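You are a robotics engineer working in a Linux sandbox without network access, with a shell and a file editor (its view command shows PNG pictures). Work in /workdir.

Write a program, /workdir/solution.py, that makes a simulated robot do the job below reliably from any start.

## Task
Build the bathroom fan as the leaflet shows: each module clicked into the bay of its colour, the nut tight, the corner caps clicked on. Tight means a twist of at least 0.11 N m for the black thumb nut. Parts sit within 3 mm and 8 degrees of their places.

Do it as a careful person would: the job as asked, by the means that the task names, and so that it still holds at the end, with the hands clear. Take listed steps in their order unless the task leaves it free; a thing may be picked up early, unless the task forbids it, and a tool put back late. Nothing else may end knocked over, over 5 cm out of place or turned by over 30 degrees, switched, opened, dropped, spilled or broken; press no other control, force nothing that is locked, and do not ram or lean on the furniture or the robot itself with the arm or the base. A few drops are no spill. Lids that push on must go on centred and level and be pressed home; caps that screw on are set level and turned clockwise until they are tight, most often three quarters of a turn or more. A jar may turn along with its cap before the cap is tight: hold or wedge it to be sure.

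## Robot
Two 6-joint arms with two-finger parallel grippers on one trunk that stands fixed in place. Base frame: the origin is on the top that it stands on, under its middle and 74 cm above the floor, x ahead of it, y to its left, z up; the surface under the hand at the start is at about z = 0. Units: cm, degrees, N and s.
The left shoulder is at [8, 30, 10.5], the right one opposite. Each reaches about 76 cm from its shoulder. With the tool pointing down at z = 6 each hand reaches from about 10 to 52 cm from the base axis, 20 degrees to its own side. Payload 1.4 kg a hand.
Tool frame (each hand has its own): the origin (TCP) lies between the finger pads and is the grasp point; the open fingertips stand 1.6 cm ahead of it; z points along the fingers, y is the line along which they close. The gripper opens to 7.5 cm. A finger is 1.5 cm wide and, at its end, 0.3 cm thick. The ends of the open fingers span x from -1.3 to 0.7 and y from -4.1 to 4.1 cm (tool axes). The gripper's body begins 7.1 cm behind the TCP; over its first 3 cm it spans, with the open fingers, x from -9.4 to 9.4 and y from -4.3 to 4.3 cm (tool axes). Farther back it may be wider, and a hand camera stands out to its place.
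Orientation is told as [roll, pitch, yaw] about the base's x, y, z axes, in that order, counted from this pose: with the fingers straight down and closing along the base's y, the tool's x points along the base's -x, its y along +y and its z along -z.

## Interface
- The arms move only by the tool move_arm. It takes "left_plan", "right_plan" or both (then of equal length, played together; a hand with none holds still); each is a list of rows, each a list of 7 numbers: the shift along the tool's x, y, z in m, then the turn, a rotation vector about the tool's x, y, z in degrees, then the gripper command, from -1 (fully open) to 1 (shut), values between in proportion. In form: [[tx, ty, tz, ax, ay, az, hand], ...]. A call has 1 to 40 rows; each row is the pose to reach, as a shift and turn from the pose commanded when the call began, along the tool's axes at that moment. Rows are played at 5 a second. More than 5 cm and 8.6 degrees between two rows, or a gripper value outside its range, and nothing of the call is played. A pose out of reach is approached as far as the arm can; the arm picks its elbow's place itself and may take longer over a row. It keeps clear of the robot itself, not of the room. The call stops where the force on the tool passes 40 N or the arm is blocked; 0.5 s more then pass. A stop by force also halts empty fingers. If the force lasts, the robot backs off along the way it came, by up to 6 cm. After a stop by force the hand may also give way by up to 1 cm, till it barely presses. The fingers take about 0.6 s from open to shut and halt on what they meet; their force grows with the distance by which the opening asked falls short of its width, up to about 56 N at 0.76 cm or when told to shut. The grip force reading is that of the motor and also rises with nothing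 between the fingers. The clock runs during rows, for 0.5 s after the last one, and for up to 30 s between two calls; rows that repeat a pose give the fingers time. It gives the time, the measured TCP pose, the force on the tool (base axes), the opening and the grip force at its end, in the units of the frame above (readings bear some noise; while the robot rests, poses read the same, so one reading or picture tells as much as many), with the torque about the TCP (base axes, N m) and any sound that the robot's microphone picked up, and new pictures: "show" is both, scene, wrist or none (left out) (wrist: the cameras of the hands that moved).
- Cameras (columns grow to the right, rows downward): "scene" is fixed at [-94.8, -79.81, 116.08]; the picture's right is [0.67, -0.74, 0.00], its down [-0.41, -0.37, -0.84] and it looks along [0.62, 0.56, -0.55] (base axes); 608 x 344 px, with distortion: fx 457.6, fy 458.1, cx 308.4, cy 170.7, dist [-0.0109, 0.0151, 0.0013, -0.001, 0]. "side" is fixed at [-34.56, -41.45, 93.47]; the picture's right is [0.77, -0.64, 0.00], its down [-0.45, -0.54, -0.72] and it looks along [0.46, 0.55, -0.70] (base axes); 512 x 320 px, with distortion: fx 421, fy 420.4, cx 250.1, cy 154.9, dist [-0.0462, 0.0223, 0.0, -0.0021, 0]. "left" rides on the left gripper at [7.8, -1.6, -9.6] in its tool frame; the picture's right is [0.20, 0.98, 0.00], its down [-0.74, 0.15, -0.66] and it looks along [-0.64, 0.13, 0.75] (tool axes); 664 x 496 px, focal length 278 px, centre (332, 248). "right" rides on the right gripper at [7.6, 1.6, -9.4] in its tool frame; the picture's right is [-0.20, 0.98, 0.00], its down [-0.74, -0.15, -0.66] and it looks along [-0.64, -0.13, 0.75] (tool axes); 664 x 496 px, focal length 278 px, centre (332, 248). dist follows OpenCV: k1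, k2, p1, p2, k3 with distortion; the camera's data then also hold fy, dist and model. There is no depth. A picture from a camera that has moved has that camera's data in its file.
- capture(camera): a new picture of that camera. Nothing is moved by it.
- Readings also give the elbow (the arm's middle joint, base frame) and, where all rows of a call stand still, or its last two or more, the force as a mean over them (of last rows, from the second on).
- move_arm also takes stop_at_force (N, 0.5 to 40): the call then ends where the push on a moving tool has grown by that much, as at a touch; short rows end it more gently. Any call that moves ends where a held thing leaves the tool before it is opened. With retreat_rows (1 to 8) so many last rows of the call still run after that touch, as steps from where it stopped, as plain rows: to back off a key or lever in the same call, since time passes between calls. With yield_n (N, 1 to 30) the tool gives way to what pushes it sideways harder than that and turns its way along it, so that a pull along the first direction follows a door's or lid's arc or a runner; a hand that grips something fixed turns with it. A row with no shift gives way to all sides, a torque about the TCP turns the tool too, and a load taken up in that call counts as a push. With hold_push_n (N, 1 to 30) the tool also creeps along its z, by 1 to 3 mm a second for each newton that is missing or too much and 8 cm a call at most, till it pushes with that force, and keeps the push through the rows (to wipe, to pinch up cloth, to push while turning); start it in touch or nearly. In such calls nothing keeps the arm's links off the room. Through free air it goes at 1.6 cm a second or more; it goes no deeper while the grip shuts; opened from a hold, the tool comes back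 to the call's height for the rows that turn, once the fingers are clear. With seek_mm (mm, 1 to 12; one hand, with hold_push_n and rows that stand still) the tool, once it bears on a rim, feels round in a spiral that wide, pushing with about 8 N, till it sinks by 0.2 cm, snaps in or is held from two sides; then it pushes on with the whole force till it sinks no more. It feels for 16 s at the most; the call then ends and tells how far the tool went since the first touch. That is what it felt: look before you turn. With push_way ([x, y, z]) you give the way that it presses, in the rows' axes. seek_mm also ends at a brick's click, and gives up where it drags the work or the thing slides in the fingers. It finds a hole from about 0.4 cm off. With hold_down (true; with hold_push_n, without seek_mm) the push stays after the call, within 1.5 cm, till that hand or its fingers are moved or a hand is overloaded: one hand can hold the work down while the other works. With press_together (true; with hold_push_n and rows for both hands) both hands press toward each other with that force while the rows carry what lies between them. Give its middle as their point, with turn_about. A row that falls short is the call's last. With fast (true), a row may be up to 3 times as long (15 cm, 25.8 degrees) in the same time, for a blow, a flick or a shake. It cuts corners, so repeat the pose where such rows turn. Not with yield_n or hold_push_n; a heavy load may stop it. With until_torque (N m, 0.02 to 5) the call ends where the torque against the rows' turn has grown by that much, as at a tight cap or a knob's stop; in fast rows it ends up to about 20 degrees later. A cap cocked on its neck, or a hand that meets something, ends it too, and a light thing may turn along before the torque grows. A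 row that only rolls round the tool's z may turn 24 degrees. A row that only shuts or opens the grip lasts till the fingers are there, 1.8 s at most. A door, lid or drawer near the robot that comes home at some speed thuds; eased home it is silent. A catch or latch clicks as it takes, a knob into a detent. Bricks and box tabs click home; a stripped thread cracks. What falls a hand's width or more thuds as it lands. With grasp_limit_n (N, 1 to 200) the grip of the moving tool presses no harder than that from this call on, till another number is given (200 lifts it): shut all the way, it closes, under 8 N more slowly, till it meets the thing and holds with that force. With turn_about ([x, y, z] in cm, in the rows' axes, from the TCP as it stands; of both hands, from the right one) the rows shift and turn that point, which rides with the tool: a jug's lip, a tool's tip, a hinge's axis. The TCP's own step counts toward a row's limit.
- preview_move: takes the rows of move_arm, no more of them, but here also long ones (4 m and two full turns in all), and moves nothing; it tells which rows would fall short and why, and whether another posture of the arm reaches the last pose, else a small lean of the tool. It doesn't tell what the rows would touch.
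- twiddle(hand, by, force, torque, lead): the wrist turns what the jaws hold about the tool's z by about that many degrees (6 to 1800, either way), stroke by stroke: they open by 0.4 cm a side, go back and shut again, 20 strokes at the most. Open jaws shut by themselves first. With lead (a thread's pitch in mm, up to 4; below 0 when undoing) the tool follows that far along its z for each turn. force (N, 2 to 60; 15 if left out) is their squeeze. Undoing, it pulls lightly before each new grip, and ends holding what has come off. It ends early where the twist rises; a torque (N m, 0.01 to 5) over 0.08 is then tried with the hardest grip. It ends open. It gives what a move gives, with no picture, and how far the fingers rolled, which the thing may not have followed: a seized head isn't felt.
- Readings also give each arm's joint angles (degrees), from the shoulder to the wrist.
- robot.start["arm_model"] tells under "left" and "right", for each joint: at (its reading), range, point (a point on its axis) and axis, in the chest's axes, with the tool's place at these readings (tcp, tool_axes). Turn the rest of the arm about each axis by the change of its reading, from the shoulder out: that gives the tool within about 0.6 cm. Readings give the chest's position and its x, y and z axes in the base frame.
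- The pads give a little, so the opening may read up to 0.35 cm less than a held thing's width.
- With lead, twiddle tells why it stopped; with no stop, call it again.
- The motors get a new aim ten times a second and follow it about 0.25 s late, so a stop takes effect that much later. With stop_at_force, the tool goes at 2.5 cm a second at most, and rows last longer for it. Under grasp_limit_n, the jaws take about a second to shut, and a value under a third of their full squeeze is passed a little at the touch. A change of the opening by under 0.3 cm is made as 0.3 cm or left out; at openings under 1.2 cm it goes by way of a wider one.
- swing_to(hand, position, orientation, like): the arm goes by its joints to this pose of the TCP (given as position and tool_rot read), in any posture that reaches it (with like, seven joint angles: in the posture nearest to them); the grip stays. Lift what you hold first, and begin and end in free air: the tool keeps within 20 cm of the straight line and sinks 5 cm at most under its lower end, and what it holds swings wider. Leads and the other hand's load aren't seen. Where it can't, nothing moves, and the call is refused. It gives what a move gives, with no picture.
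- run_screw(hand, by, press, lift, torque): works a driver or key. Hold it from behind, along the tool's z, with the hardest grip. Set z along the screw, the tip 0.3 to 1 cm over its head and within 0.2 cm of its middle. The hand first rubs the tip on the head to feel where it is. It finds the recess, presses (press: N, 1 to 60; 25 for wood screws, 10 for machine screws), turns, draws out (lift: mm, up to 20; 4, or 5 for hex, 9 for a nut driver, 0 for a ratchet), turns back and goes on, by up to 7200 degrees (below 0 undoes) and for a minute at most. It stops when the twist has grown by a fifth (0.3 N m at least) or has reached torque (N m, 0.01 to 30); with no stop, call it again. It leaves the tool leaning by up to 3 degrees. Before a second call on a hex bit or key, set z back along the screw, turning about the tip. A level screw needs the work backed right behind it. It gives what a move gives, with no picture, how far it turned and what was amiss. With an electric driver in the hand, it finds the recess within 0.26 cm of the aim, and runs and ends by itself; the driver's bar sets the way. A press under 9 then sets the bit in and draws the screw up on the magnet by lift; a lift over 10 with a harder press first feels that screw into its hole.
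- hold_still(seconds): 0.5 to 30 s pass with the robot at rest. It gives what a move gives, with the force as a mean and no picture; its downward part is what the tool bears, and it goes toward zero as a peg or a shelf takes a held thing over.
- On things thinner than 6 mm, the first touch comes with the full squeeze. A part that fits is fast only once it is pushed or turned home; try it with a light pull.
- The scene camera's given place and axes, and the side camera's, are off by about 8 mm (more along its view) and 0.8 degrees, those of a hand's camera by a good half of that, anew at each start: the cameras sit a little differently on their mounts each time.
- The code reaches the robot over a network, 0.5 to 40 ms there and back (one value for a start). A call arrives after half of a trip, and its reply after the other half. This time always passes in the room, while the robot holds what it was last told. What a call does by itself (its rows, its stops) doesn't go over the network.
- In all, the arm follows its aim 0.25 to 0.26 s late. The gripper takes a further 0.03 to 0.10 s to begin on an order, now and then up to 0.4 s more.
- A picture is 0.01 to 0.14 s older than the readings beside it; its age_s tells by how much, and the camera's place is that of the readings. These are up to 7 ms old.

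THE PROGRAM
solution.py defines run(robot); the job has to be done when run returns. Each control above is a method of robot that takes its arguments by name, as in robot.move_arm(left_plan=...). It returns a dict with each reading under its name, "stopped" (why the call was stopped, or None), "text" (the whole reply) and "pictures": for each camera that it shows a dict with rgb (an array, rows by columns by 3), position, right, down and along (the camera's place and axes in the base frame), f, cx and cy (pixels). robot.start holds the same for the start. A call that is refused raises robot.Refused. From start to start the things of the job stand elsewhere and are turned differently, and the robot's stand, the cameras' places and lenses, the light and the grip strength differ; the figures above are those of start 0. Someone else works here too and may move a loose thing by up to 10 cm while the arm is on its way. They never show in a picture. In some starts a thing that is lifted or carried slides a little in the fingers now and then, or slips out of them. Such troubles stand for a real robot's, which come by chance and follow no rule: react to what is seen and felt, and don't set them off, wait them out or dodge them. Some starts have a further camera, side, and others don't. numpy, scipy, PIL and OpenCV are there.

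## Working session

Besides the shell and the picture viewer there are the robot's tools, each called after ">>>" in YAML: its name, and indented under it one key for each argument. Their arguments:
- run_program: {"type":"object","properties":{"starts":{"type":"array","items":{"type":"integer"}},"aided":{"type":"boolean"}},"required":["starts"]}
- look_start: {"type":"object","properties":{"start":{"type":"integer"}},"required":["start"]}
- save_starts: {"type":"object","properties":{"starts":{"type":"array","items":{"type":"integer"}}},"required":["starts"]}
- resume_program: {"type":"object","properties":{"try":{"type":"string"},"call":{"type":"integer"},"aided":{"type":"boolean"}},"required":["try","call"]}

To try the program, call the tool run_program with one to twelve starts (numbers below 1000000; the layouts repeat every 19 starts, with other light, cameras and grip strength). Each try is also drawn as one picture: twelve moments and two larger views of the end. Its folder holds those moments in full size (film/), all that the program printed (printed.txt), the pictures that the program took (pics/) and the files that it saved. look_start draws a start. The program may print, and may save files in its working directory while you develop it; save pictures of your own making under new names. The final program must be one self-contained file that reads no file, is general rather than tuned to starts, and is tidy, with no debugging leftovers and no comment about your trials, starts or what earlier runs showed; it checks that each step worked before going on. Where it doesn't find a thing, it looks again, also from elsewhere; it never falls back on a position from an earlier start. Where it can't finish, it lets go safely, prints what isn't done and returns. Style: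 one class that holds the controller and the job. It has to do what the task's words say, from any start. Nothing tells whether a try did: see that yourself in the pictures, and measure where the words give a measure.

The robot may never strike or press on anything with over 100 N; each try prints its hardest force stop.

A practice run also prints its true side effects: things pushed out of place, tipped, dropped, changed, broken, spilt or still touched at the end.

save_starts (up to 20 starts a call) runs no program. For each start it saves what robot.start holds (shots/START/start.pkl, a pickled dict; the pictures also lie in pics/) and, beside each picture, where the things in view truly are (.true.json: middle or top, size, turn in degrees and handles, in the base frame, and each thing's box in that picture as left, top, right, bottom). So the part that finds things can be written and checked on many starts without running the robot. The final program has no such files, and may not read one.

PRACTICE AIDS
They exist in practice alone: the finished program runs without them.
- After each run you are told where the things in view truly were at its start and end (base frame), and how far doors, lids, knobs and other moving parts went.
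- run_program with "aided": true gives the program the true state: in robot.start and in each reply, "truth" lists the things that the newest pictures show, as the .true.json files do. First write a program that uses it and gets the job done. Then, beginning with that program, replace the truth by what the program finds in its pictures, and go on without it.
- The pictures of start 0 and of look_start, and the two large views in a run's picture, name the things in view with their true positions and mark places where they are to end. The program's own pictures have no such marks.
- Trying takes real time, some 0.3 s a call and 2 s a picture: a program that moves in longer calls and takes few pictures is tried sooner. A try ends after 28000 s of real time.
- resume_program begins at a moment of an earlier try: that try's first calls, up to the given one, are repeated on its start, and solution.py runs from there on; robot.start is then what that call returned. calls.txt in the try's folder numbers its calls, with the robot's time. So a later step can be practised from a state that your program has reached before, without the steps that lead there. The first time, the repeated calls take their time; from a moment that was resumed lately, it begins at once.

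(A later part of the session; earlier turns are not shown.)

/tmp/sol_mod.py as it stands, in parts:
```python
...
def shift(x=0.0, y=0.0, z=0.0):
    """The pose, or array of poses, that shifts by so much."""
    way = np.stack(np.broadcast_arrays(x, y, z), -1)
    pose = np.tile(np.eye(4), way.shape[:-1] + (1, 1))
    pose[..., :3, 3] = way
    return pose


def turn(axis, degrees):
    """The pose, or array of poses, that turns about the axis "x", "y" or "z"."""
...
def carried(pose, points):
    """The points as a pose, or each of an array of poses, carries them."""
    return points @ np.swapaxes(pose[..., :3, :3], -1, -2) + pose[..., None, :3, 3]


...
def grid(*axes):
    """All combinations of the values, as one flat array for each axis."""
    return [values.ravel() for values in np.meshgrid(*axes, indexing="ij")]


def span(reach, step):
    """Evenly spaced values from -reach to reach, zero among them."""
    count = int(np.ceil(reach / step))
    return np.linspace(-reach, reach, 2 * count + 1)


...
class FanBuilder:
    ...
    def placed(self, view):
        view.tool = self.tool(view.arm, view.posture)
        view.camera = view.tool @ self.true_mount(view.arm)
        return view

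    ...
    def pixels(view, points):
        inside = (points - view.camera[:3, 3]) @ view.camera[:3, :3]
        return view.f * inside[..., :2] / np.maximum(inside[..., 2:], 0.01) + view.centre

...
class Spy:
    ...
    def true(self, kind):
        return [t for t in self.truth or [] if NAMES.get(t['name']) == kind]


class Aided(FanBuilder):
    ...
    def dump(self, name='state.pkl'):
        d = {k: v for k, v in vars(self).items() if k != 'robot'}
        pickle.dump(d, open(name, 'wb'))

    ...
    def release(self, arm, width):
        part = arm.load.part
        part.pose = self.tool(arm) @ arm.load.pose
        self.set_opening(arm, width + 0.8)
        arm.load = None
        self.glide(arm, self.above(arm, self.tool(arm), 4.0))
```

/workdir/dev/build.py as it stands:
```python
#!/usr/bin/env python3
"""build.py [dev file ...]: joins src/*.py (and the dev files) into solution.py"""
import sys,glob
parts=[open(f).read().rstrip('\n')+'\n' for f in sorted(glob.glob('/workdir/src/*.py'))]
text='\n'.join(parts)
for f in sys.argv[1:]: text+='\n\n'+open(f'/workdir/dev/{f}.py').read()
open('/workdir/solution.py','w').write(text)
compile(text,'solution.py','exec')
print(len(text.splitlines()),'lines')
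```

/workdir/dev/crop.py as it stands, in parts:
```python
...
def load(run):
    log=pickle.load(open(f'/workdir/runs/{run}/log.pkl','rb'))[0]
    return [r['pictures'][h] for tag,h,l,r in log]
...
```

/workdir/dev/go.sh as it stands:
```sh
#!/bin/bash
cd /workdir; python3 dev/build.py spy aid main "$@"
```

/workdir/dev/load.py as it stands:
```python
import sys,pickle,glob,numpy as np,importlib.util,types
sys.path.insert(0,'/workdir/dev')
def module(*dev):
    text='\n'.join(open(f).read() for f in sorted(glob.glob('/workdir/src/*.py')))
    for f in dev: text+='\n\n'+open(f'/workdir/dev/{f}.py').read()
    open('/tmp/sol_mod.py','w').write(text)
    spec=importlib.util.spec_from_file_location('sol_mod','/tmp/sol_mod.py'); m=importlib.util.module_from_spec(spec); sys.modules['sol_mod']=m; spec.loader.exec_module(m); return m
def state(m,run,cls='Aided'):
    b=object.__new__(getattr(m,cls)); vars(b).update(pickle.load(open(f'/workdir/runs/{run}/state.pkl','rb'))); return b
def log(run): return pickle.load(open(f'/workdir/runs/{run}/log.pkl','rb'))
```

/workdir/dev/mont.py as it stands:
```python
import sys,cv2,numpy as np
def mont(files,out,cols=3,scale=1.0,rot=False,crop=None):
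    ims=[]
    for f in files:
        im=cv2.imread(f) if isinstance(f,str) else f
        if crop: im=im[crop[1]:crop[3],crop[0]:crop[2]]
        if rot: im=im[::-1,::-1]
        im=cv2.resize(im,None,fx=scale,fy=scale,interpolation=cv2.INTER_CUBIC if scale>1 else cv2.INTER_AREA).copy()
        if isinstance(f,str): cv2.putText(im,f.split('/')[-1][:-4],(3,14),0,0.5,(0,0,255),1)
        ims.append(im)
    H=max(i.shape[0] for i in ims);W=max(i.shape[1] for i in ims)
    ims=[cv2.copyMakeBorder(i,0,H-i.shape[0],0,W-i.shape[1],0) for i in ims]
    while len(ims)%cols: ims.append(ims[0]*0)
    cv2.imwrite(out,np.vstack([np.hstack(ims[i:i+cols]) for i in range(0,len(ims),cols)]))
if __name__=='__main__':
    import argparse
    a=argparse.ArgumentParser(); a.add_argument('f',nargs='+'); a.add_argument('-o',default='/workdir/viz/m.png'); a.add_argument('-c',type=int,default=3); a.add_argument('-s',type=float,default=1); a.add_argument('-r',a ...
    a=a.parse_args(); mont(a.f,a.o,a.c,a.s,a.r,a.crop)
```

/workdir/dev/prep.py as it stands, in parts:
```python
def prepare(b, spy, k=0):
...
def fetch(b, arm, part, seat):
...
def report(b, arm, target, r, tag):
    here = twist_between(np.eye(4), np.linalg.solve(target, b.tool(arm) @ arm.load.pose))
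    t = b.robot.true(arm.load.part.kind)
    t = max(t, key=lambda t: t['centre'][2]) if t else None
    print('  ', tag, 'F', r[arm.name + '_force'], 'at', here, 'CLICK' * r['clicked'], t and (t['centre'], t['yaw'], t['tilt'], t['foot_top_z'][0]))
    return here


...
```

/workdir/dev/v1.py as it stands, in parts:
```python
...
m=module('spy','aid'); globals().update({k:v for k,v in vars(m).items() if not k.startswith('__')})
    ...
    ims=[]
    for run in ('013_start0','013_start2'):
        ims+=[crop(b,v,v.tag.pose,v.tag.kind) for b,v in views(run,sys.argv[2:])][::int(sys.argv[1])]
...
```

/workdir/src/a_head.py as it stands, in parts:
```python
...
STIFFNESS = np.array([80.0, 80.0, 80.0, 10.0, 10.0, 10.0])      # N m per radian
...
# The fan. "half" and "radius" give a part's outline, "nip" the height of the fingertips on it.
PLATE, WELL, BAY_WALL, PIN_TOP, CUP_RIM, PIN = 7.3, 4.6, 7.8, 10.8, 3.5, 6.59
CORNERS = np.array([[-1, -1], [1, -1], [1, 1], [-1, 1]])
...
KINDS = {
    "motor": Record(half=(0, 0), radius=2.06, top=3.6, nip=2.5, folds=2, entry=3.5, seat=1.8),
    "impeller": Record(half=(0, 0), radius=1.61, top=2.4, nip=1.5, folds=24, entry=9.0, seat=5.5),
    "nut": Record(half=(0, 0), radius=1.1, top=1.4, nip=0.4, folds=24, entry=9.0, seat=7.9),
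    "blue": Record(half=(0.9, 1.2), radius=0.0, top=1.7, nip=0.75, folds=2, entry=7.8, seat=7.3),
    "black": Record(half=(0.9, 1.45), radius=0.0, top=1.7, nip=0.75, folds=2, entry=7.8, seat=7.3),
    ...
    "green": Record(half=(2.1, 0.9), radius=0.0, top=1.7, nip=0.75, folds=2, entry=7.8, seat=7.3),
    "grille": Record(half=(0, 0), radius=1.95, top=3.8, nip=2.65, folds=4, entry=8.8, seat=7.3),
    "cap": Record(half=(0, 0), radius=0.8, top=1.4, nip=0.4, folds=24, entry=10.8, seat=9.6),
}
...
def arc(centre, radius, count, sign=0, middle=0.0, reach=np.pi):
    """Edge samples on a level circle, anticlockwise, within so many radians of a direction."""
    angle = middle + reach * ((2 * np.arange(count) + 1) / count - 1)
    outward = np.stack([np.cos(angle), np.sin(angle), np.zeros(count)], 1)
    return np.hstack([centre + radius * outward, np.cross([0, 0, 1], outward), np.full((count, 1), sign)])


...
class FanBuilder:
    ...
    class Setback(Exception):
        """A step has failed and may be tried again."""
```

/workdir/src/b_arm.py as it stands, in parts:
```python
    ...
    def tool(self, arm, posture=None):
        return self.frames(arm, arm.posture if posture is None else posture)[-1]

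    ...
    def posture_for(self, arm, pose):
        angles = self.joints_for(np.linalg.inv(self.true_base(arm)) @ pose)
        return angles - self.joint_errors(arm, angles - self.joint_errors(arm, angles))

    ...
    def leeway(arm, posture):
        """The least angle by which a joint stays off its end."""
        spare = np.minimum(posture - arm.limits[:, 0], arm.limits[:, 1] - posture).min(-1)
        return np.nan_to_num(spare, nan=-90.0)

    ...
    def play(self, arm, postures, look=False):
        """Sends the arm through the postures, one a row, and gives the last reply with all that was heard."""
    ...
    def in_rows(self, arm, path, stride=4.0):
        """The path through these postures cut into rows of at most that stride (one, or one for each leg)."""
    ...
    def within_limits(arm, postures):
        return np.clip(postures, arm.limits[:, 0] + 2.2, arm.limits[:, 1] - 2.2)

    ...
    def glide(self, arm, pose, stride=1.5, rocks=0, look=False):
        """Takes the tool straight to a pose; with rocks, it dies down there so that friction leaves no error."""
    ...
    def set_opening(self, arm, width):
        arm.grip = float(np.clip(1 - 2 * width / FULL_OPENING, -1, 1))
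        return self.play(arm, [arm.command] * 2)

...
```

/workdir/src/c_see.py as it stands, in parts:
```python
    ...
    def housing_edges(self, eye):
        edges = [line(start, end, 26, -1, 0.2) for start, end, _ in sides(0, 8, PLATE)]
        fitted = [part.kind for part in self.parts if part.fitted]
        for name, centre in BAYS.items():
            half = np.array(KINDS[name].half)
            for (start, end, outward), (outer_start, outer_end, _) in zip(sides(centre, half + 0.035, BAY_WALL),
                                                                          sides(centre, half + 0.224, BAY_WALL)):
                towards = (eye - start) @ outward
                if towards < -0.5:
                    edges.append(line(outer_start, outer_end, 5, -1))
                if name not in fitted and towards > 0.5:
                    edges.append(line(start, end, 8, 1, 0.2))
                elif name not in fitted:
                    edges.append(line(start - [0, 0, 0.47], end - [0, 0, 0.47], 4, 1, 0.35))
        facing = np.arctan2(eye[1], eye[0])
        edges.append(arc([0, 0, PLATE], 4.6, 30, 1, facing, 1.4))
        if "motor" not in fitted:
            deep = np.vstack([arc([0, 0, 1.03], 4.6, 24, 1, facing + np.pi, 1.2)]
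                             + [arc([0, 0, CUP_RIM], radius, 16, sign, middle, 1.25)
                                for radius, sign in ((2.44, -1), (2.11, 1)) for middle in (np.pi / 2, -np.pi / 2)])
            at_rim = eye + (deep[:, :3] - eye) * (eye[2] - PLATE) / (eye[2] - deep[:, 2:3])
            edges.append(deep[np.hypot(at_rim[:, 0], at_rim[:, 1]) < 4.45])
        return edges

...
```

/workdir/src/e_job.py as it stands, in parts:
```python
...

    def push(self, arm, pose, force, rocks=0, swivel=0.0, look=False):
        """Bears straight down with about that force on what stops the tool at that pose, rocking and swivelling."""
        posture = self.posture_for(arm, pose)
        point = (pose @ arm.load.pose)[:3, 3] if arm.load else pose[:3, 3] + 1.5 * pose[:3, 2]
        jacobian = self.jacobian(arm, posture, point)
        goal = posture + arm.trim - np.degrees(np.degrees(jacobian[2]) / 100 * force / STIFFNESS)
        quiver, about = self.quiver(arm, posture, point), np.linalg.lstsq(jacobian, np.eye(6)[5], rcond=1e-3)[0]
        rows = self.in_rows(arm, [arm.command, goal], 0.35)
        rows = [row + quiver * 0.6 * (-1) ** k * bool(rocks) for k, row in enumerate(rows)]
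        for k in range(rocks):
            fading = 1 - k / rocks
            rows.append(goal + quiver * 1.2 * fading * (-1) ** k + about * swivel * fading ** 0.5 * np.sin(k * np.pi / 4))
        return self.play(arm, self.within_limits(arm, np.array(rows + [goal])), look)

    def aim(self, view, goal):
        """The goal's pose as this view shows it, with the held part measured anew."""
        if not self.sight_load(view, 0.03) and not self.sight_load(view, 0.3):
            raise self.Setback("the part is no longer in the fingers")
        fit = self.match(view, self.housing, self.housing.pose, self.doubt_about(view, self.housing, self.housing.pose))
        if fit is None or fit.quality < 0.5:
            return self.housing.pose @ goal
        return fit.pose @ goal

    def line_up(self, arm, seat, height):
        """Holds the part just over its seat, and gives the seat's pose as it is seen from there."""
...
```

```bash
cd /workdir && grep -v " q[01]\.\| miss " runs/016_start0/dev.txt | cut -c1-260 | head -120; python3 - <<'E'
import pickle
d=pickle.load(open('/workdir/runs/016_start0/log.pkl','rb'))
last=None
for i,(n,k,r) in enumerate(d):
    if isinstance(r,dict) and r.get('truth'):
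        for t in r['truth']:
            if t['name']=='fan housing':
                s=(t['centre'],t['yaw'],t['tilt'],t['foot_top_z'])
                if s!=last: print(i,s)
                last=s
E
```

```text
#6 fingers q 0.99 [ 0.64 -0.12 -0.11 -0.33 -0.16  0.19]
#9 fingers q 0.97 [ 0.66 -0.12 -0.1  -0.34 -0.2   0.23]
#12 fingers q 0.97 [ 0.65 -0.1  -0.11 -0.32 -0.21  0.29]
===== blue 25 ways cost 1.2 tilt 0
held 1.71 vs plan [-0.15  0.04 -0.12  0.56 -0.19  0.2 ]
   touch [0.04 0.11 0.5 ] F [-2.7, 0.8, -0.7] at [ 0.09  0.27  0.31  0.79 -0.3   0.54]  ([26.7, 18.8, 8.7], -89.0, 0, 7.9)
  #38 move_arm: the left tool went since the first touch: [-0.17, 0.14, -0.28]
   seek F [3.5, -0.3, 11.9] at [ 0.02  0.08 -0.02  1.78 -0.99  0.29]  ([26.5, 18.9, 8.5], -89.0, 2, 7.6)
   touch [0.04 0.11 0.5 ] F [0.1, -0.7, 3.6] at [ 0.17  0.22  0.3   0.54 -0.58  0.49]  ([26.7, 18.7, 8.8], -89.0, 0, 7.9)
   spiral F [0.0, 0.1, 0.2] at [ 0.01  0.1   0.03 -0.27 -0.01  0.42]  ([26.6, 18.9, 8.5], -89.0, 1, 7.6)
   touch [-0.17  0.12  0.67] F [-1.0, 1.3, 1.0] at [-0.06  0.29  0.3   0.79 -0.38  0.59]  ([26.8, 19.0, 8.7], -89.0, 1, 7.9)
  #49 move_arm: the left tool went since the first touch: [0.0, -0.03, 0.0]
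   seek F [-0.5, -0.4, 10.8] at [-0.06  0.34  0.22  0.97 -0.19  0.09]  ([26.8, 19.0, 8.7], -89.0, 1, 7.9)
   touch [-0.17  0.12  0.67] F [3.7, -1.3, 1.6] at [ 0.01  0.11  0.05 -0.03 -0.3   0.54]  ([26.6, 18.9, 8.5], -89.0, 0, 7.6)
   spiral F [-0.2, 0.5, 0.5] at [-0.06  0.12  0.03 -0.03 -0.2   0.64]  ([26.6, 18.9, 8.5], -89.0, 0, 7.6)
   touch [-0.07  0.08  0.55] F [0.3, -0.2, 0.3] at [-0.    0.13  0.05  0.21 -0.3   0.71]  ([26.5, 18.9, 8.5], -89.0, 1, 7.6)
  #61 move_arm: the left tool went since the first touch: [0.01, -0.05, 0.01]
   seek F [1.0, 0.1, 12.3] at [0.11 0.13 0.02 0.51 0.33 0.1 ]  ([26.5, 18.9, 8.5], -89.0, 1, 7.6)
   touch [-0.07  0.08  0.55] F [-1.3, 1.5, 0.2] at [ 0.06  0.19  0.27  0.6  -0.61  0.42]  ([26.7, 18.9, 8.7], -89.0, 1, 7.9)
   spiral F [0.8, -0.6, 1.9] at [ 0.07  0.12  0.05 -0.19 -0.22  0.66]  ([26.6, 18.9, 8.5], -89.0, 0, 7.6)
   touch [0.04 0.   0.82] F [-0.9, 1.5, -0.3] at [0.04 0.07 0.03 0.31 0.04 0.58]  ([26.5, 18.8, 8.5], -89.0, 1, 7.6)
  #72 move_arm: the left tool went since the first touch: [0.0, -0.04, 0.01]
   seek F [0.3, 1.8, 9.6] at [ 0.19  0.08 -0.02  0.62  0.69  0.28]  ([26.5, 18.8, 8.5], -89.0, 2, 7.6)
   touch [0.04 0.   0.82] F [0.6, 0.6, 1.0] at [ 0.05  0.11  0.06  0.34 -0.05  0.87]  ([26.4, 18.8, 8.5], -89.0, 1, 7.6)
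   spiral F [-1.1, 0.9, 0.2] at [ 0.    0.14  0.07  0.12 -0.08  0.68]  ([26.5, 18.8, 8.5], -89.0, 1, 7.6)
   touch [-0.1  -0.02 -0.72] F [0.5, -1.1, -0.1] at [-0.01  0.09  0.06  0.35 -0.26 -0.62]  ([26.4, 18.9, 8.5], -90.0, 1, 7.6)
  #85 move_arm: the left tool went since the first touch: [0.0, -0.05, 0.02]
   seek F [0.0, 2.0, 9.7] at [ 0.09  0.05 -0.01  0.65  0.47 -1.32]  ([26.4, 18.8, 8.5], -90.0, 2, 7.6)
   touch [-0.1  -0.02 -0.72] F [1.6, 0.3, 0.7] at [ 0.01  0.09  0.06  0.27 -0.26 -0.87]  ([26.4, 18.8, 8.5], -90.0, 1, 7.6)
   spiral F [0.3, -0.8, 1.7] at [-0.05  0.13  0.06 -0.04  0.12 -1.05]  ([26.5, 18.9, 8.5], -90.0, 1, 7.6)
===== green 35 ways cost 0.9 tilt 0
held 1.71 vs plan [ 0.04  0.08  0.12 -0.57  0.25 -0.26]
   touch [ 0.08  0.01 -0.44] F [0.3, -0.9, 3.1] at [ 0.02 -0.07  0.31  0.15  0.02 -0.44]  ([32.4, 25.1, 8.7], -92.0, 1, 7.9)
  #110 move_arm: the left tool went since the first touch: [-0.01, -0.05, 0.1]
   seek F [-0.8, -0.4, 10.8] at [ 0.01 -0.01  0.29  2.42  2.18 -0.22]  ([32.5, 25.1, 8.9], -92.0, 3, 7.9)
   touch [ 0.08  0.01 -0.44] F [-0.8, 1.2, 2.1] at [ 0.18 -0.    0.3   0.04 -0.51 -0.36]  ([32.5, 24.9, 8.7], -92.0, 1, 7.9)
   spiral F [-0.1, -1.2, 1.2] at [ 0.09  0.13 -0.01 -0.15 -0.11 -0.28]  ([32.7, 25.0, 8.4], -92.0, 1, 7.5)
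   touch [-0.1  -0.03  0.01] F [-1.9, 0.1, 0.5] at [-0.02  0.17  0.19  0.59 -0.2   0.36]  ([32.7, 25.0, 8.6], -92.0, 1, 7.7)
  #125 move_arm: the left tool went since the first touch: [0.05, -0.05, -0.29] | heard: snap | stopped in row 5 (left hand): it sank and bears again, or is held from two sides; the commanded pose is now the measured one
   seek F [0.3, 0.7, 1.0] at [ 0.07  0.17 -0.11  0.26  1.09  0.5 ] CLICK ([32.7, 25.0, 8.3], -91.0, 2, 7.4)
   touch [-0.1  -0.03  0.01] F [0.7, -0.7, 0.6] at [ 0.07  0.02  0.13  0.1  -0.46 -0.05]  ([32.6, 25.0, 8.7], -92.0, 2, 7.8)
   spiral F [0.5, -1.6, 0.9] at [ 0.03 -0.16 -0.17 -0.57  0.09  0.22]  ([32.4, 25.0, 8.3], -91.0, 2, 7.5)
   touch [-0.04  0.17  1.51] F [-0.2, -1.6, 1.5] at [-0.03  0.32  0.27  0.72  0.37  1.35]  ([32.8, 25.0, 8.8], -91.0, 1, 8.0)
  #142 move_arm: the left tool went since the first touch: [-0.25, -0.18, -0.29]
   seek F [-2.2, -1.7, 7.1] at [ 0.25  0.12 -0.15  2.09 -0.62  1.14]  ([32.6, 24.8, 8.5], -91.0, 2, 7.6)
   touch [-0.04  0.17  1.51] F [1.4, -1.0, 1.0] at [-0.28  0.36  0.32  0.81  0.81  1.52]  ([32.9, 25.4, 8.8], -91.0, 1, 7.9)
   spiral F [0.5, -0.4, 1.9] at [-0.2   0.54  0.28  1.    0.89  1.12]  ([33.1, 25.3, 8.8], -91.0, 1, 7.9)
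   touch [-0.35 -0.25 -0.26] F [0.9, -0.2, -0.4] at [-0.65 -0.03  0.33  0.8   0.85 -0.4 ]  ([32.5, 25.7, 8.8], -93.0, 1, 7.9)
  #156 move_arm: the left tool went since the first touch: [0.14, -0.35, -0.24]
   seek F [0.9, 0.2, 8.5] at [-0.22  0.18 -0.1   1.32  2.64  0.49]  ([32.7, 25.4, 8.5], -91.0, 2, 7.6)
   touch [-0.35 -0.25 -0.26] F [-0.6, 0.2, 0.2] at [-0.59 -0.09  0.34  0.72  0.6  -0.33]  ([32.5, 25.6, 8.8], -92.0, 1, 8.0)
   spiral F [1.1, -2.1, 2.1] at [-0.67 -0.09  0.27  0.44  1.12 -0.36]  ([32.5, 25.7, 8.7], -92.0, 1, 7.9)
   touch [-0.05  0.03  0.33] F [1.0, -1.3, 1.5] at [-0.08  0.24  0.42  0.66  0.4   0.61]  ([32.8, 25.1, 8.9], -91.0, 1, 8.0)
  #169 move_arm: the left tool went since the first touch: [-0.22, -0.02, -0.62] | stopped in row 5 (left hand): it sank and bears again, or is held from two sides; the commanded pose is now the measured one
   seek F [0.7, -1.0, 0.4] at [-0.03  0.12 -0.22  1.96  0.32  0.63]  ([32.6, 25.1, 8.3], -91.0, 0, 7.4)
   touch [-0.05  0.03  0.33] F [3.0, -0.8, 0.1] at [-0.03  0.02 -0.02 -0.35  0.06  0.27]  ([32.6, 25.1, 8.5], -92.0, 2, 7.5)
===== orange 28 ways cost 1.2 tilt 0
held 3.11 vs plan [ 0.07  0.02  0.15  0.24 -0.22 -0.64]
   touch [ 0.28 -0.14 -0.57] F [0.8, 0.4, 7.0] at [ 0.24 -0.3   0.57 -0.9   0.18 -0.4 ]  ([20.4, 25.4, 9.3], 89.0, 1, 8.4)
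  #197 move_arm: the left tool went since the first touch: [-0.02, -0.03, -0.03]
   seek F [1.2, -0.6, 11.0] at [ 0.22 -0.26  0.51 -0.6  -0.45 -1.09]  ([20.3, 25.4, 9.2], 88.0, 1, 8.4)
   touch [ 0.28 -0.14 -0.57] F [0.1, 0.6, 5.5] at [ 0.26 -0.34  0.55 -0.88 -0.19 -0.3 ]  ([20.4, 25.4, 9.3], 89.0, 0, 8.4)
   spiral F [2.8, 0.2, 8.0] at [ 0.28 -0.31  0.56 -0.28  0.05 -0.28]  ([20.4, 25.4, 9.3], 89.0, 1, 8.4)
   touch [0.27 0.08 0.99] F [0.1, -0.1, 6.2] at [ 0.2  -0.01  0.58 -0.79  0.23  1.2 ]  ([20.1, 25.4, 9.3], 91.0, 0, 8.4)
  #211 move_arm: the left tool went since the first touch: [-0.01, -0.01, -0.03]
   seek F [1.7, -0.3, 11.9] at [ 0.2   0.02  0.53 -0.38 -0.49  0.62]  ([20.1, 25.4, 9.3], 90.0, 1, 8.4)
   touch [0.27 0.08 0.99] F [1.0, 0.3, 7.1] at [ 0.19 -0.07  0.65 -1.22  0.32  1.02]  ([20.2, 25.4, 9.3], 91.0, 1, 8.4)
   spiral F [0.6, 0.2, 6.3] at [ 0.19 -0.04  0.65 -0.72  0.45  1.03]  ([20.2, 25.5, 9.3], 91.0, 1, 8.4)
   touch [-0.07 -0.21  0.25] F [-0.7, 0.9, 4.5] at [-0.15 -0.45  0.49 -1.12  0.33  0.08]  ([20.5, 25.1, 9.2], 90.0, 0, 8.3)
  #227 move_arm: the left tool went since the first touch: [-0.02, -0.04, 0.01]
   seek F [0.5, -0.2, 9.8] at [-0.13 -0.43  0.48 -0.74 -0.    0.78]  ([20.5, 25.1, 9.2], 90.0, 1, 8.3)
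   touch [-0.07 -0.21  0.25] F [-1.2, 0.5, 5.8] at [-0.14 -0.43  0.49 -1.1   0.21  0.22]  ([20.5, 25.1, 9.2], 90.0, 0, 8.3)
   spiral F [-0.4, 1.0, 6.3] at [-0.14 -0.38  0.51 -0.6   0.33  0.44]  ([20.4, 25.1, 9.2], 90.0, 1, 8.4)
   touch [ 0.01 -0.16 -1.02] F [-0.1, 1.6, 2.3] at [-0.03 -0.19  0.19 -0.22  0.2  -1.01]  ([20.2, 25.2, 8.9], 89.0, 2, 8.0)
  #240 move_arm: the left tool went since the first touch: [0.06, -0.06, -0.09] | heard: snap | stopped in row 5 (left hand): it sank and bears again, or is held from two sides; the commanded pose is now the measured one
   seek F [-0.9, 0.6, 1.3] at [-0.06 -0.14  0.14  1.57  0.03 -0.97] CLICK ([20.2, 25.1, 8.8], 89.0, 3, 7.9)
   touch [ 0.01 -0.16 -1.02] F [0.6, 0.4, 1.8] at [ 0.18 -0.13  0.34 -0.18 -0.52 -0.91]  ([20.6, 25.3, 8.7], 89.0, 1, 7.8)
   spiral F [0.5, -0.8, 1.3] at [ 0.31 -0.02  0.22  0.42 -1.01 -1.29]  ([20.5, 25.4, 8.6], 89.0, 1, 7.7)
   touch [-0.01 -0.12 -0.15] F [-0.3, 0.3, -1.7] at [-0.06 -0.33  0.04 -0.38  0.22 -0.23]  ([20.8, 25.0, 8.4], 90.0, 1, 7.5)
   touch [-0.01 -0.12 -0.15] F [-1.2, -0.5, -1.9] at [-0.03 -0.28  0.03 -0.4   0.04 -0.32]  ([20.7, 25.0, 8.4], 90.0, 2, 7.5)
{'seek': [7.6, 7.9, 7.6, 7.6, 7.6, 7.9, 7.4, 7.6, 7.6, 7.4, 8.4, 8.4, 8.3, 7.9], 'spiral': [7.6, 7.6, 7.6, 7.6, 7.6, 7.5, 7.5, 7.9, 7.9, 8.4, 8.4, 8.4, 7.7]}
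0 ([26.5, 25.0, 5.9], -90.0, 0, [1.0, 10.8])
57 ([26.5, 25.1, 5.9], -90.0, 0, [1.0, 10.8])
60 ([26.6, 25.1, 5.9], -90.0, 0, [1.0, 10.8])
61 ([26.5, 25.0, 5.9], -90.0, 0, [1.0, 10.8])
79 ([26.5, 24.9, 5.9], -90.0, 0, [1.0, 10.8])
80 ([26.5, 25.0, 5.9], -90.0, 0, [1.0, 10.8])
87 ([26.4, 25.0, 5.9], -90.0, 0, [1.0, 10.8])
92 ([26.5, 25.0, 5.9], -90.0, 0, [1.0, 10.8])
125 ([26.5, 25.0, 5.9], -90.0, 0, [1.0, 10.9])
126 ([26.4, 25.1, 6.7], -91.0, 2, [1.4, 12.0])
127 ([26.7, 24.9, 7.8], -90.0, 1, [2.7, 12.9])
128 ([26.6, 25.2, 6.9], -91.0, 1, [1.8, 12.0])
129 ([26.6, 25.1, 7.0], -90.0, 1, [1.9, 12.0])
130 ([26.4, 25.2, 7.0], -90.0, 1, [1.9, 12.1])
131 ([26.4, 25.2, 7.0], -91.0, 1, [1.9, 12.1])
133 ([26.4, 25.0, 6.4], -91.0, 2, [1.2, 11.6])
134 ([26.2, 25.0, 6.2], -90.0, 2, [1.0, 11.4])
135 ([26.1, 25.1, 7.0], -91.0, 2, [1.8, 12.2])
136 ([26.6, 24.9, 8.1], -89.0, 1, [2.9, 13.2])
137 ([26.6, 25.0, 7.1], -89.0, 1, [2.0, 12.2])
138 ([26.6, 24.9, 7.0], -89.0, 1, [1.9, 12.2])
139 ([26.5, 24.9, 7.1], -89.0, 1, [1.9, 12.2])
140 ([26.5, 25.0, 7.1], -89.0, 1, [2.0, 12.3])
141 ([26.7, 25.0, 6.5], -89.0, 1, [1.5, 11.5])
142 ([26.5, 24.7, 6.2], -90.0, 2, [1.0, 11.3])
143 ([26.5, 24.8, 6.2], -90.0, 2, [1.0, 11.3])
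144 ([26.5, 25.0, 7.8], -90.0, 2, [2.5, 13.1])
145 ([26.5, 25.0, 8.3], -89.0, 2, [3.0, 13.7])
146 ([26.5, 25.0, 7.3], -89.0, 2, [1.9, 12.6])
147 ([26.5, 24.9, 7.2], -89.0, 2, [1.8, 12.5])
148 ([26.5, 25.0, 7.1], -89.0, 2, [1.8, 12.5])
149 ([26.7, 25.3, 6.6], -89.0, 1, [1.5, 11.6])
150 ([26.9, 25.2, 6.5], -90.0, 1, [1.5, 11.5])
151 ([26.5, 25.2, 7.3], -90.0, 2, [2.1, 12.5])
152 ([26.0, 25.5, 8.1], -91.0, 2, [2.8, 13.4])
153 ([26.2, 25.4, 7.1], -91.0, 2, [1.8, 12.4])
154 ([26.1, 25.5, 7.1], -91.0, 2, [1.8, 12.4])
155 ([26.3, 25.8, 6.5], -91.0, 1, [1.5, 11.6])
156 ([26.6, 25.5, 6.2], -90.0, 2, [1.0, 11.3])
158 ([26.2, 25.5, 7.1], -91.0, 2, [1.9, 12.3])
159 ([26.2, 25.4, 8.0], -91.0, 2, [2.8, 13.3])
160 ([26.1, 25.5, 7.0], -91.0, 2, [1.7, 12.3])
161 ([26.3, 25.8, 6.5], -91.0, 1, [1.5, 11.5])
162 ([26.3, 25.9, 6.5], -91.0, 1, [1.4, 11.5])
163 ([26.1, 25.6, 7.2], -91.0, 1, [2.0, 12.3])
164 ([26.3, 25.2, 8.1], -90.0, 2, [2.9, 13.3])
165 ([26.6, 25.1, 7.1], -90.0, 2, [1.9, 12.3])
166 ([26.3, 25.1, 7.0], -90.0, 2, [1.8, 12.3])
167 ([26.4, 25.1, 7.0], -90.0, 2, [1.8, 12.3])
168 ([26.6, 25.1, 6.6], -90.0, 1, [1.5, 11.7])
169 ([26.4, 25.1, 5.9], -90.0, 0, [1.0, 10.8])
170 ([26.2, 25.1, 7.4], -90.0, 1, [2.2, 12.5])
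171 ([26.4, 25.0, 8.1], -90.0, 2, [2.8, 13.3])
172 ([26.5, 25.1, 7.1], -90.0, 2, [1.8, 12.4])
173 ([26.2, 25.1, 7.1], -90.0, 2, [1.8, 12.4])
174 ([26.4, 25.1, 7.2], -90.0, 2, [1.9, 12.5])
175 ([26.3, 25.1, 6.3], -90.0, 2, [1.0, 11.6])
176 ([26.3, 25.1, 7.1], -90.0, 2, [1.8, 12.5])
177 ([26.3, 25.1, 6.2], -91.0, 2, [1.0, 11.4])
241 ([26.1, 25.1, 6.7], -91.0, 3, [1.3, 12.0])
242 ([26.4, 25.0, 7.3], -91.0, 2, [2.1, 12.5])
243 ([26.7, 25.0, 6.7], -90.0, 1, [1.6, 11.7])
244 ([26.7, 25.0, 6.8], -91.0, 0, [1.8, 11.8])
245 ([26.7, 25.1, 6.8], -90.0, 0, [1.9, 11.8])
246 ([26.7, 25.0, 6.8], -91.0, 0, [1.8, 11.7])
247 ([26.8, 25.3, 6.4], -90.0, 1, [1.3, 11.5])
248 ([26.6, 25.3, 6.2], -91.0, 1, [1.1, 11.4])
249 ([26.8, 25.2, 6.9], -91.0, 1, [1.9, 12.0])
250 ([26.7, 25.1, 7.8], -90.0, 1, [2.8, 12.8])
251 ([26.7, 25.0, 7.0], -90.0, 1, [1.9, 12.0])
252 ([26.7, 25.1, 6.8], -89.0, 1, [1.8, 11.8])
253 ([27.0, 25.0, 6.2], -90.0, 2, [1.1, 11.3])
254 ([26.7, 25.1, 7.1], -90.0, 1, [2.1, 12.1])
255 ([26.7, 25.1, 7.9], -90.0, 1, [2.8, 13.0])
256 ([26.8, 25.1, 7.0], -89.0, 1, [1.9, 12.1])
257 ([26.9, 25.0, 6.2], -90.0, 2, [1.0, 11.3])
258 ([26.8, 25.1, 7.2], -90.0, 1, [2.1, 12.3])
259 ([26.8, 25.0, 6.2], -90.0, 2, [1.0, 11.4])
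```

```bash
cd /workdir && cat > /tmp/a.py <<'E'
import sys; sys.path.insert(0,'/workdir/dev')
from v1 import *
import glob
best=[]
for run in ('013_start0','013_start2','015_start0','016_start0'):
    b=state(m,run); L=log(run)
    t=[t for t in L[0][2]['truth'] if t['name']=='leaflet'][0]
    P=shift(*t['centre'][:2])@turn('z',t['yaw'])
    c=carried(P,np.array([[-21,-9.65,0],[21,-9.65,0],[21,9.65,26.5],[-21,9.65,26.5]]))
    for v in b.kept:
        b.placed(v)
        g=carried(P,np.stack(grid(span(20,4),[-9.0,0,9.0],[0.]),1)); g[:,2]=np.tile([1,13,25],len(g)//3)
        px=b.pixels(v,g); ok=(px[:,0]>0)&(px[:,0]<664)&(px[:,1]>0)&(px[:,1]<330)
        best.append((ok.sum(),run,v.n))
print(sorted(best)[-6:])
E
python3 /tmp/a.py; ls runs/ ; ls runs/001*/pics | head -40
```

```text
[(np.int64(33), '015_start0', 17), (np.int64(33), '015_start0', 19), (np.int64(33), '015_start0', 21), (np.int64(33), '016_start0', 9), (np.int64(33), '016_start0', 17), (np.int64(33), '016_start0', 19)]
002_start0
003_start0
004_start0
005_start0
006_start0
007_start0
008_start0
009_start0
010_start0
010_start1
011_start0
012_start0
013_start0
013_start2
013_start3
014_start0
015_start0
016_start0ls: cannot access 'runs/001*/pics': No such file or directory
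```

```bash
cd /workdir && cat > /tmp/a.py <<'E'
import sys; sys.path.insert(0,'/workdir/dev')
from v1 import *
b=state(m,'016_start0'); L=log('016_start0')
t=[t for t in L[0][2]['truth'] if t['name']=='leaflet'][0]
P=shift(*t['centre'][:2])@turn('z',t['yaw'])
ims=[]
for v in b.kept:
    if v.n in (9,17,19):
        b.placed(v)
        u,w=np.meshgrid(np.linspace(-22,22,1100),np.linspace(1.02,-0.02,560))
        pts=np.stack([u,-9.65+19.3*w,26.5*w],-1)
        px=b.pixels(v,carried(P,pts.reshape(-1,3))).reshape(560,1100,2).astype(np.float32)
        ims.append(cv2.remap(v.rgb[...,::-1].astype(np.uint8),px,None,cv2.INTER_CUBIC))
mont(ims,'/workdir/viz/m.png',1,0.8)
E
python3 /tmp/a.py
```

```text
(no output)
```

View /workdir/viz/m.png

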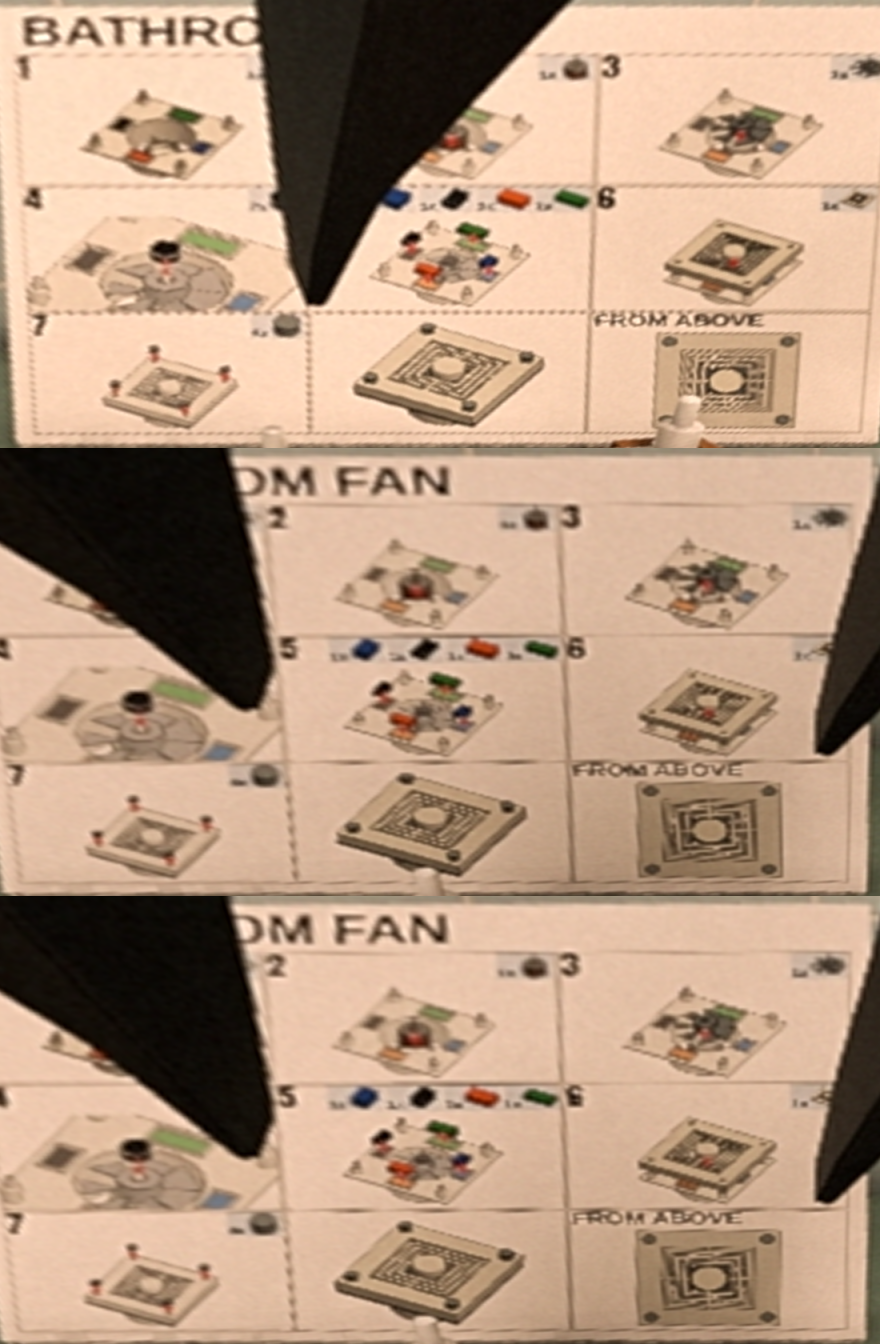

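```bash
cd /workdir && python3 - <<'E'
import re
p='src/a_head.py'; s=open(p).read()
s=s.replace("PLATE, WELL, BAY_WALL, PIN_TOP, CUP_RIM, PIN = 7.3, 4.6, 7.8, 10.8, 3.5, 6.59","PLATE, WELL, BAY_WALL, PIN_TOP, CUP_RIM, PIN = 7.4, 4.6, 7.9, 10.8, 3.6, 6.59")
s=s.replace("folds=2, entry=7.8, seat=7.3","folds=2, entry=7.9, seat=7.4").replace("entry=8.8, seat=7.3","entry=8.8, seat=7.6").replace("entry=10.8, seat=9.6","entry=10.8, seat=9.8")
open(p,'w').write(s)
p='src/c_see.py'; s=open(p).read()
s=s.replace("arc([0, 0, 1.03], 4.6","arc([0, 0, 1.13], 4.6")
open(p,'w').write(s)
p='src/e_job.py'; s=open(p).read()
a=s.index("    def push("); b=s.index("    def aim(")
s=s[:a]+'''    def push(self, arm, pose, force, rocks=6, circle=0.0, swivel=0.0, look=False):
        """Bears straight down with about that force on what stops the tool at that pose.

        Meanwhile the tool rocks for so many rows, goes round in widening circles and swivels.
        """
        posture = self.posture_for(arm, pose)
        if self.leeway(arm, posture) < -3:
            raise self.Setback("a pose is out of reach")
        point = (pose @ arm.load.pose)[:3, 3] if arm.load else pose[:3, 3] + 1.5 * pose[:3, 2]
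        jacobian = self.jacobian(arm, posture, point)
        goal = posture + arm.trim - np.degrees(np.degrees(jacobian[2]) / 100 * force / STIFFNESS)
        quiver, inverse = 0.6 * self.quiver(arm, posture, point), np.linalg.pinv(jacobian, rcond=1e-4)
        rows = [row + quiver * (-1) ** k for k, row in enumerate(self.in_rows(arm, [arm.command, goal], 0.35))]
        for k in range(rocks):
            radius, angle = circle * min(1, 0.3 + 1.2 * k / rocks), 2 * np.pi * k / 11
            twist = [radius * np.cos(angle), radius * np.sin(angle), 0, 0, 0, swivel * np.sin(k)]
            rows.append(goal + (quiver * (-1) ** k + inverse @ twist) * min(1, (rocks - k) / 6))
        return self.play(arm, self.within_limits(arm, np.array(rows + [goal])), look)

'''+s[b:]
open(p,'w').write(s)
E
cat > dev/ex11.py <<'E'
def put2(b, arm, part, seat, release=True, forces=()):
    shape = KINDS[part.kind]
    way, seat = fetch(b, arm, part, seat)
    rise = shape.entry - shape.seat
    for attempt in range(4):
        target = b.line_up(arm, seat, rise + 0.35)
        pose = lambda z: target @ shift(z=z) @ np.linalg.inv(arm.load.pose)
        here = report(b, arm, target, b.push(arm, pose(rise - 0.15), 4, look=True), 'touch')
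        if here[2] > rise - 0.4:
            here = report(b, arm, target, b.push(arm, pose(rise - 0.15), 5, 34, 0.35, 3, look=True), 'stir')
        if here[2] < rise - 0.4:
            break
    for k in range(8):
        last = here[2]
        here = report(b, arm, target, b.push(arm, pose(max(0, here[2] - 0.6)), 4, look=True), 'down')
        if here[2] > last - 0.1:
            break
    if release:
        b.push(arm, b.tool(arm), 0)
        b.release(arm, way.width)
        part.fitted, part.seat = True, seat
    return way, target


def main(b, spy):
    arm = prepare(b, spy)
    for part in b.parts[:2]:
        put2(b, arm, part, shift(z=KINDS[part.kind].seat))
    nut = b.parts[2]
    way, target = put2(b, arm, nut, shift(z=7.9), False)
    b.dump('mid.pkl')
    print('MID', spy.n, arm.posture)
    axis = target[:3, 3]
    for stroke in range(5):
        for step in range(8):
            pose = shift(*axis) @ turn('z', -15) @ shift(*-axis) @ (b.tool(arm) if step == 0 else pose)
            pose[2, 3] = b.tool(arm)[2, 3]
            if b.leeway(arm, b.posture_for(arm, pose)) < 4:
                break
            r = b.push(arm, pose, 3, 0, look=step % 2 == 1)
            t = spy.true('nut')[0]
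            print('  s%d F' % stroke, r['left_force'], 'T', r['left_ft_torque'], 'lag', arm.command - arm.posture, 'w', arm.width, t['centre'], t['yaw'], t['tilt'], t['foot_top_z'][0])
        b.push(arm, b.tool(arm), 0)
        b.set_opening(arm, 3.2)
        for k in range(8):
            pose = shift(*axis) @ turn('z', 15) @ shift(*-axis) @ pose
            b.glide(arm, pose, rocks=6 * (k == 7))
        b.set_opening(arm, 0)
E
dev/go.sh prep ex11
```

```text
1417 lines
```

>>> run_program:
  starts: [0]
  aided: true

```text
start 0: the program ran to its end; ended at 456 s after 168 calls; force stops 0; side effects: xfan nut is still touched; picture: runs/017_start0/film.png
truly, at the start (base frame, cm): fan motor middle [15.5, 42.9, 3.6], turned 175.0 degrees; grey impeller middle [20.5, 63.3, 1.2], turned 104.0 degrees; fan grille middle [32.7, 47.2, 1.9], turned -83.0 degrees; green timer module middle [18.1, -9.2, 0.9], turned -92.0 degrees; orange terminal block middle [30.6, 6.7, 0.9], turned 16.0 degrees; black capacitor middle [11.6, 6.5, 0.9], turned -110.0 degrees; blue damp sensor middle [29.2, -12.7, 0.9], turned -71.0 degrees; black thumb nut middle [7.8, 16.1, 0.7], turned 176.0 degrees; grey corner cap middle [18.1, 6.4, 0.7], turned -106.0 degrees; grey corner cap middle [26.0, 1.7, 0.7], turned 71.0 degrees; grey corner cap middle [30.5, 2.7, 0.7], turned -82.0 degrees; grey corner cap middle [28.5, 11.9, 0.7], turned 161.0 degrees; fan carton middle [52.0, -27.0, 8.5], turned -99.0 degrees; fan housing middle [26.5, 25.0, 5.9], turned -90.0 degrees; leaflet middle [57.6, 18.7, 13.3], turned -103.0 degrees
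truly, at the end (base frame, cm): fan motor middle [26.5, 25.0, 5.4], turned 87.0 degrees; grey impeller middle [26.5, 25.0, 6.7], turned 29.0 degrees; fan grille middle [32.7, 47.2, 1.9], turned -83.0 degrees; green timer module middle [18.1, -9.2, 0.9], turned -92.0 degrees; orange terminal block middle [30.6, 6.7, 0.9], turned 16.0 degrees; black capacitor middle [11.6, 6.5, 0.9], turned -110.0 degrees; blue damp sensor middle [29.2, -12.7, 0.9], turned -71.0 degrees; black thumb nut middle [26.5, 25.0, 9.0], turned 48.0 degrees; grey corner cap middle [18.1, 6.4, 0.7], turned -106.0 degrees; grey corner cap middle [26.0, 1.7, 0.7], turned 71.0 degrees; grey corner cap middle [30.5, 2.7, 0.7], turned -82.0 degrees; grey corner cap middle [28.5, 11.9, 0.7], turned 161.0 degrees; fan housing middle [26.5, 25.0, 5.9], turned -90.0 degrees; leaflet middle [57.6, 18.7, 13.3], turned -103.0 degrees; fan carton middle [52.0, -27.0, 8.5], turned -99.0 degrees
  s4 F [1.3, -2.3, 4.3] T [-0.04, -0.04, 0.03] lag [-0.1   0.05  0.73  0.3  -0.33 -0.78] w 2.1 [26.5, 25.0, 9.0] 48.0 0 8.4
```

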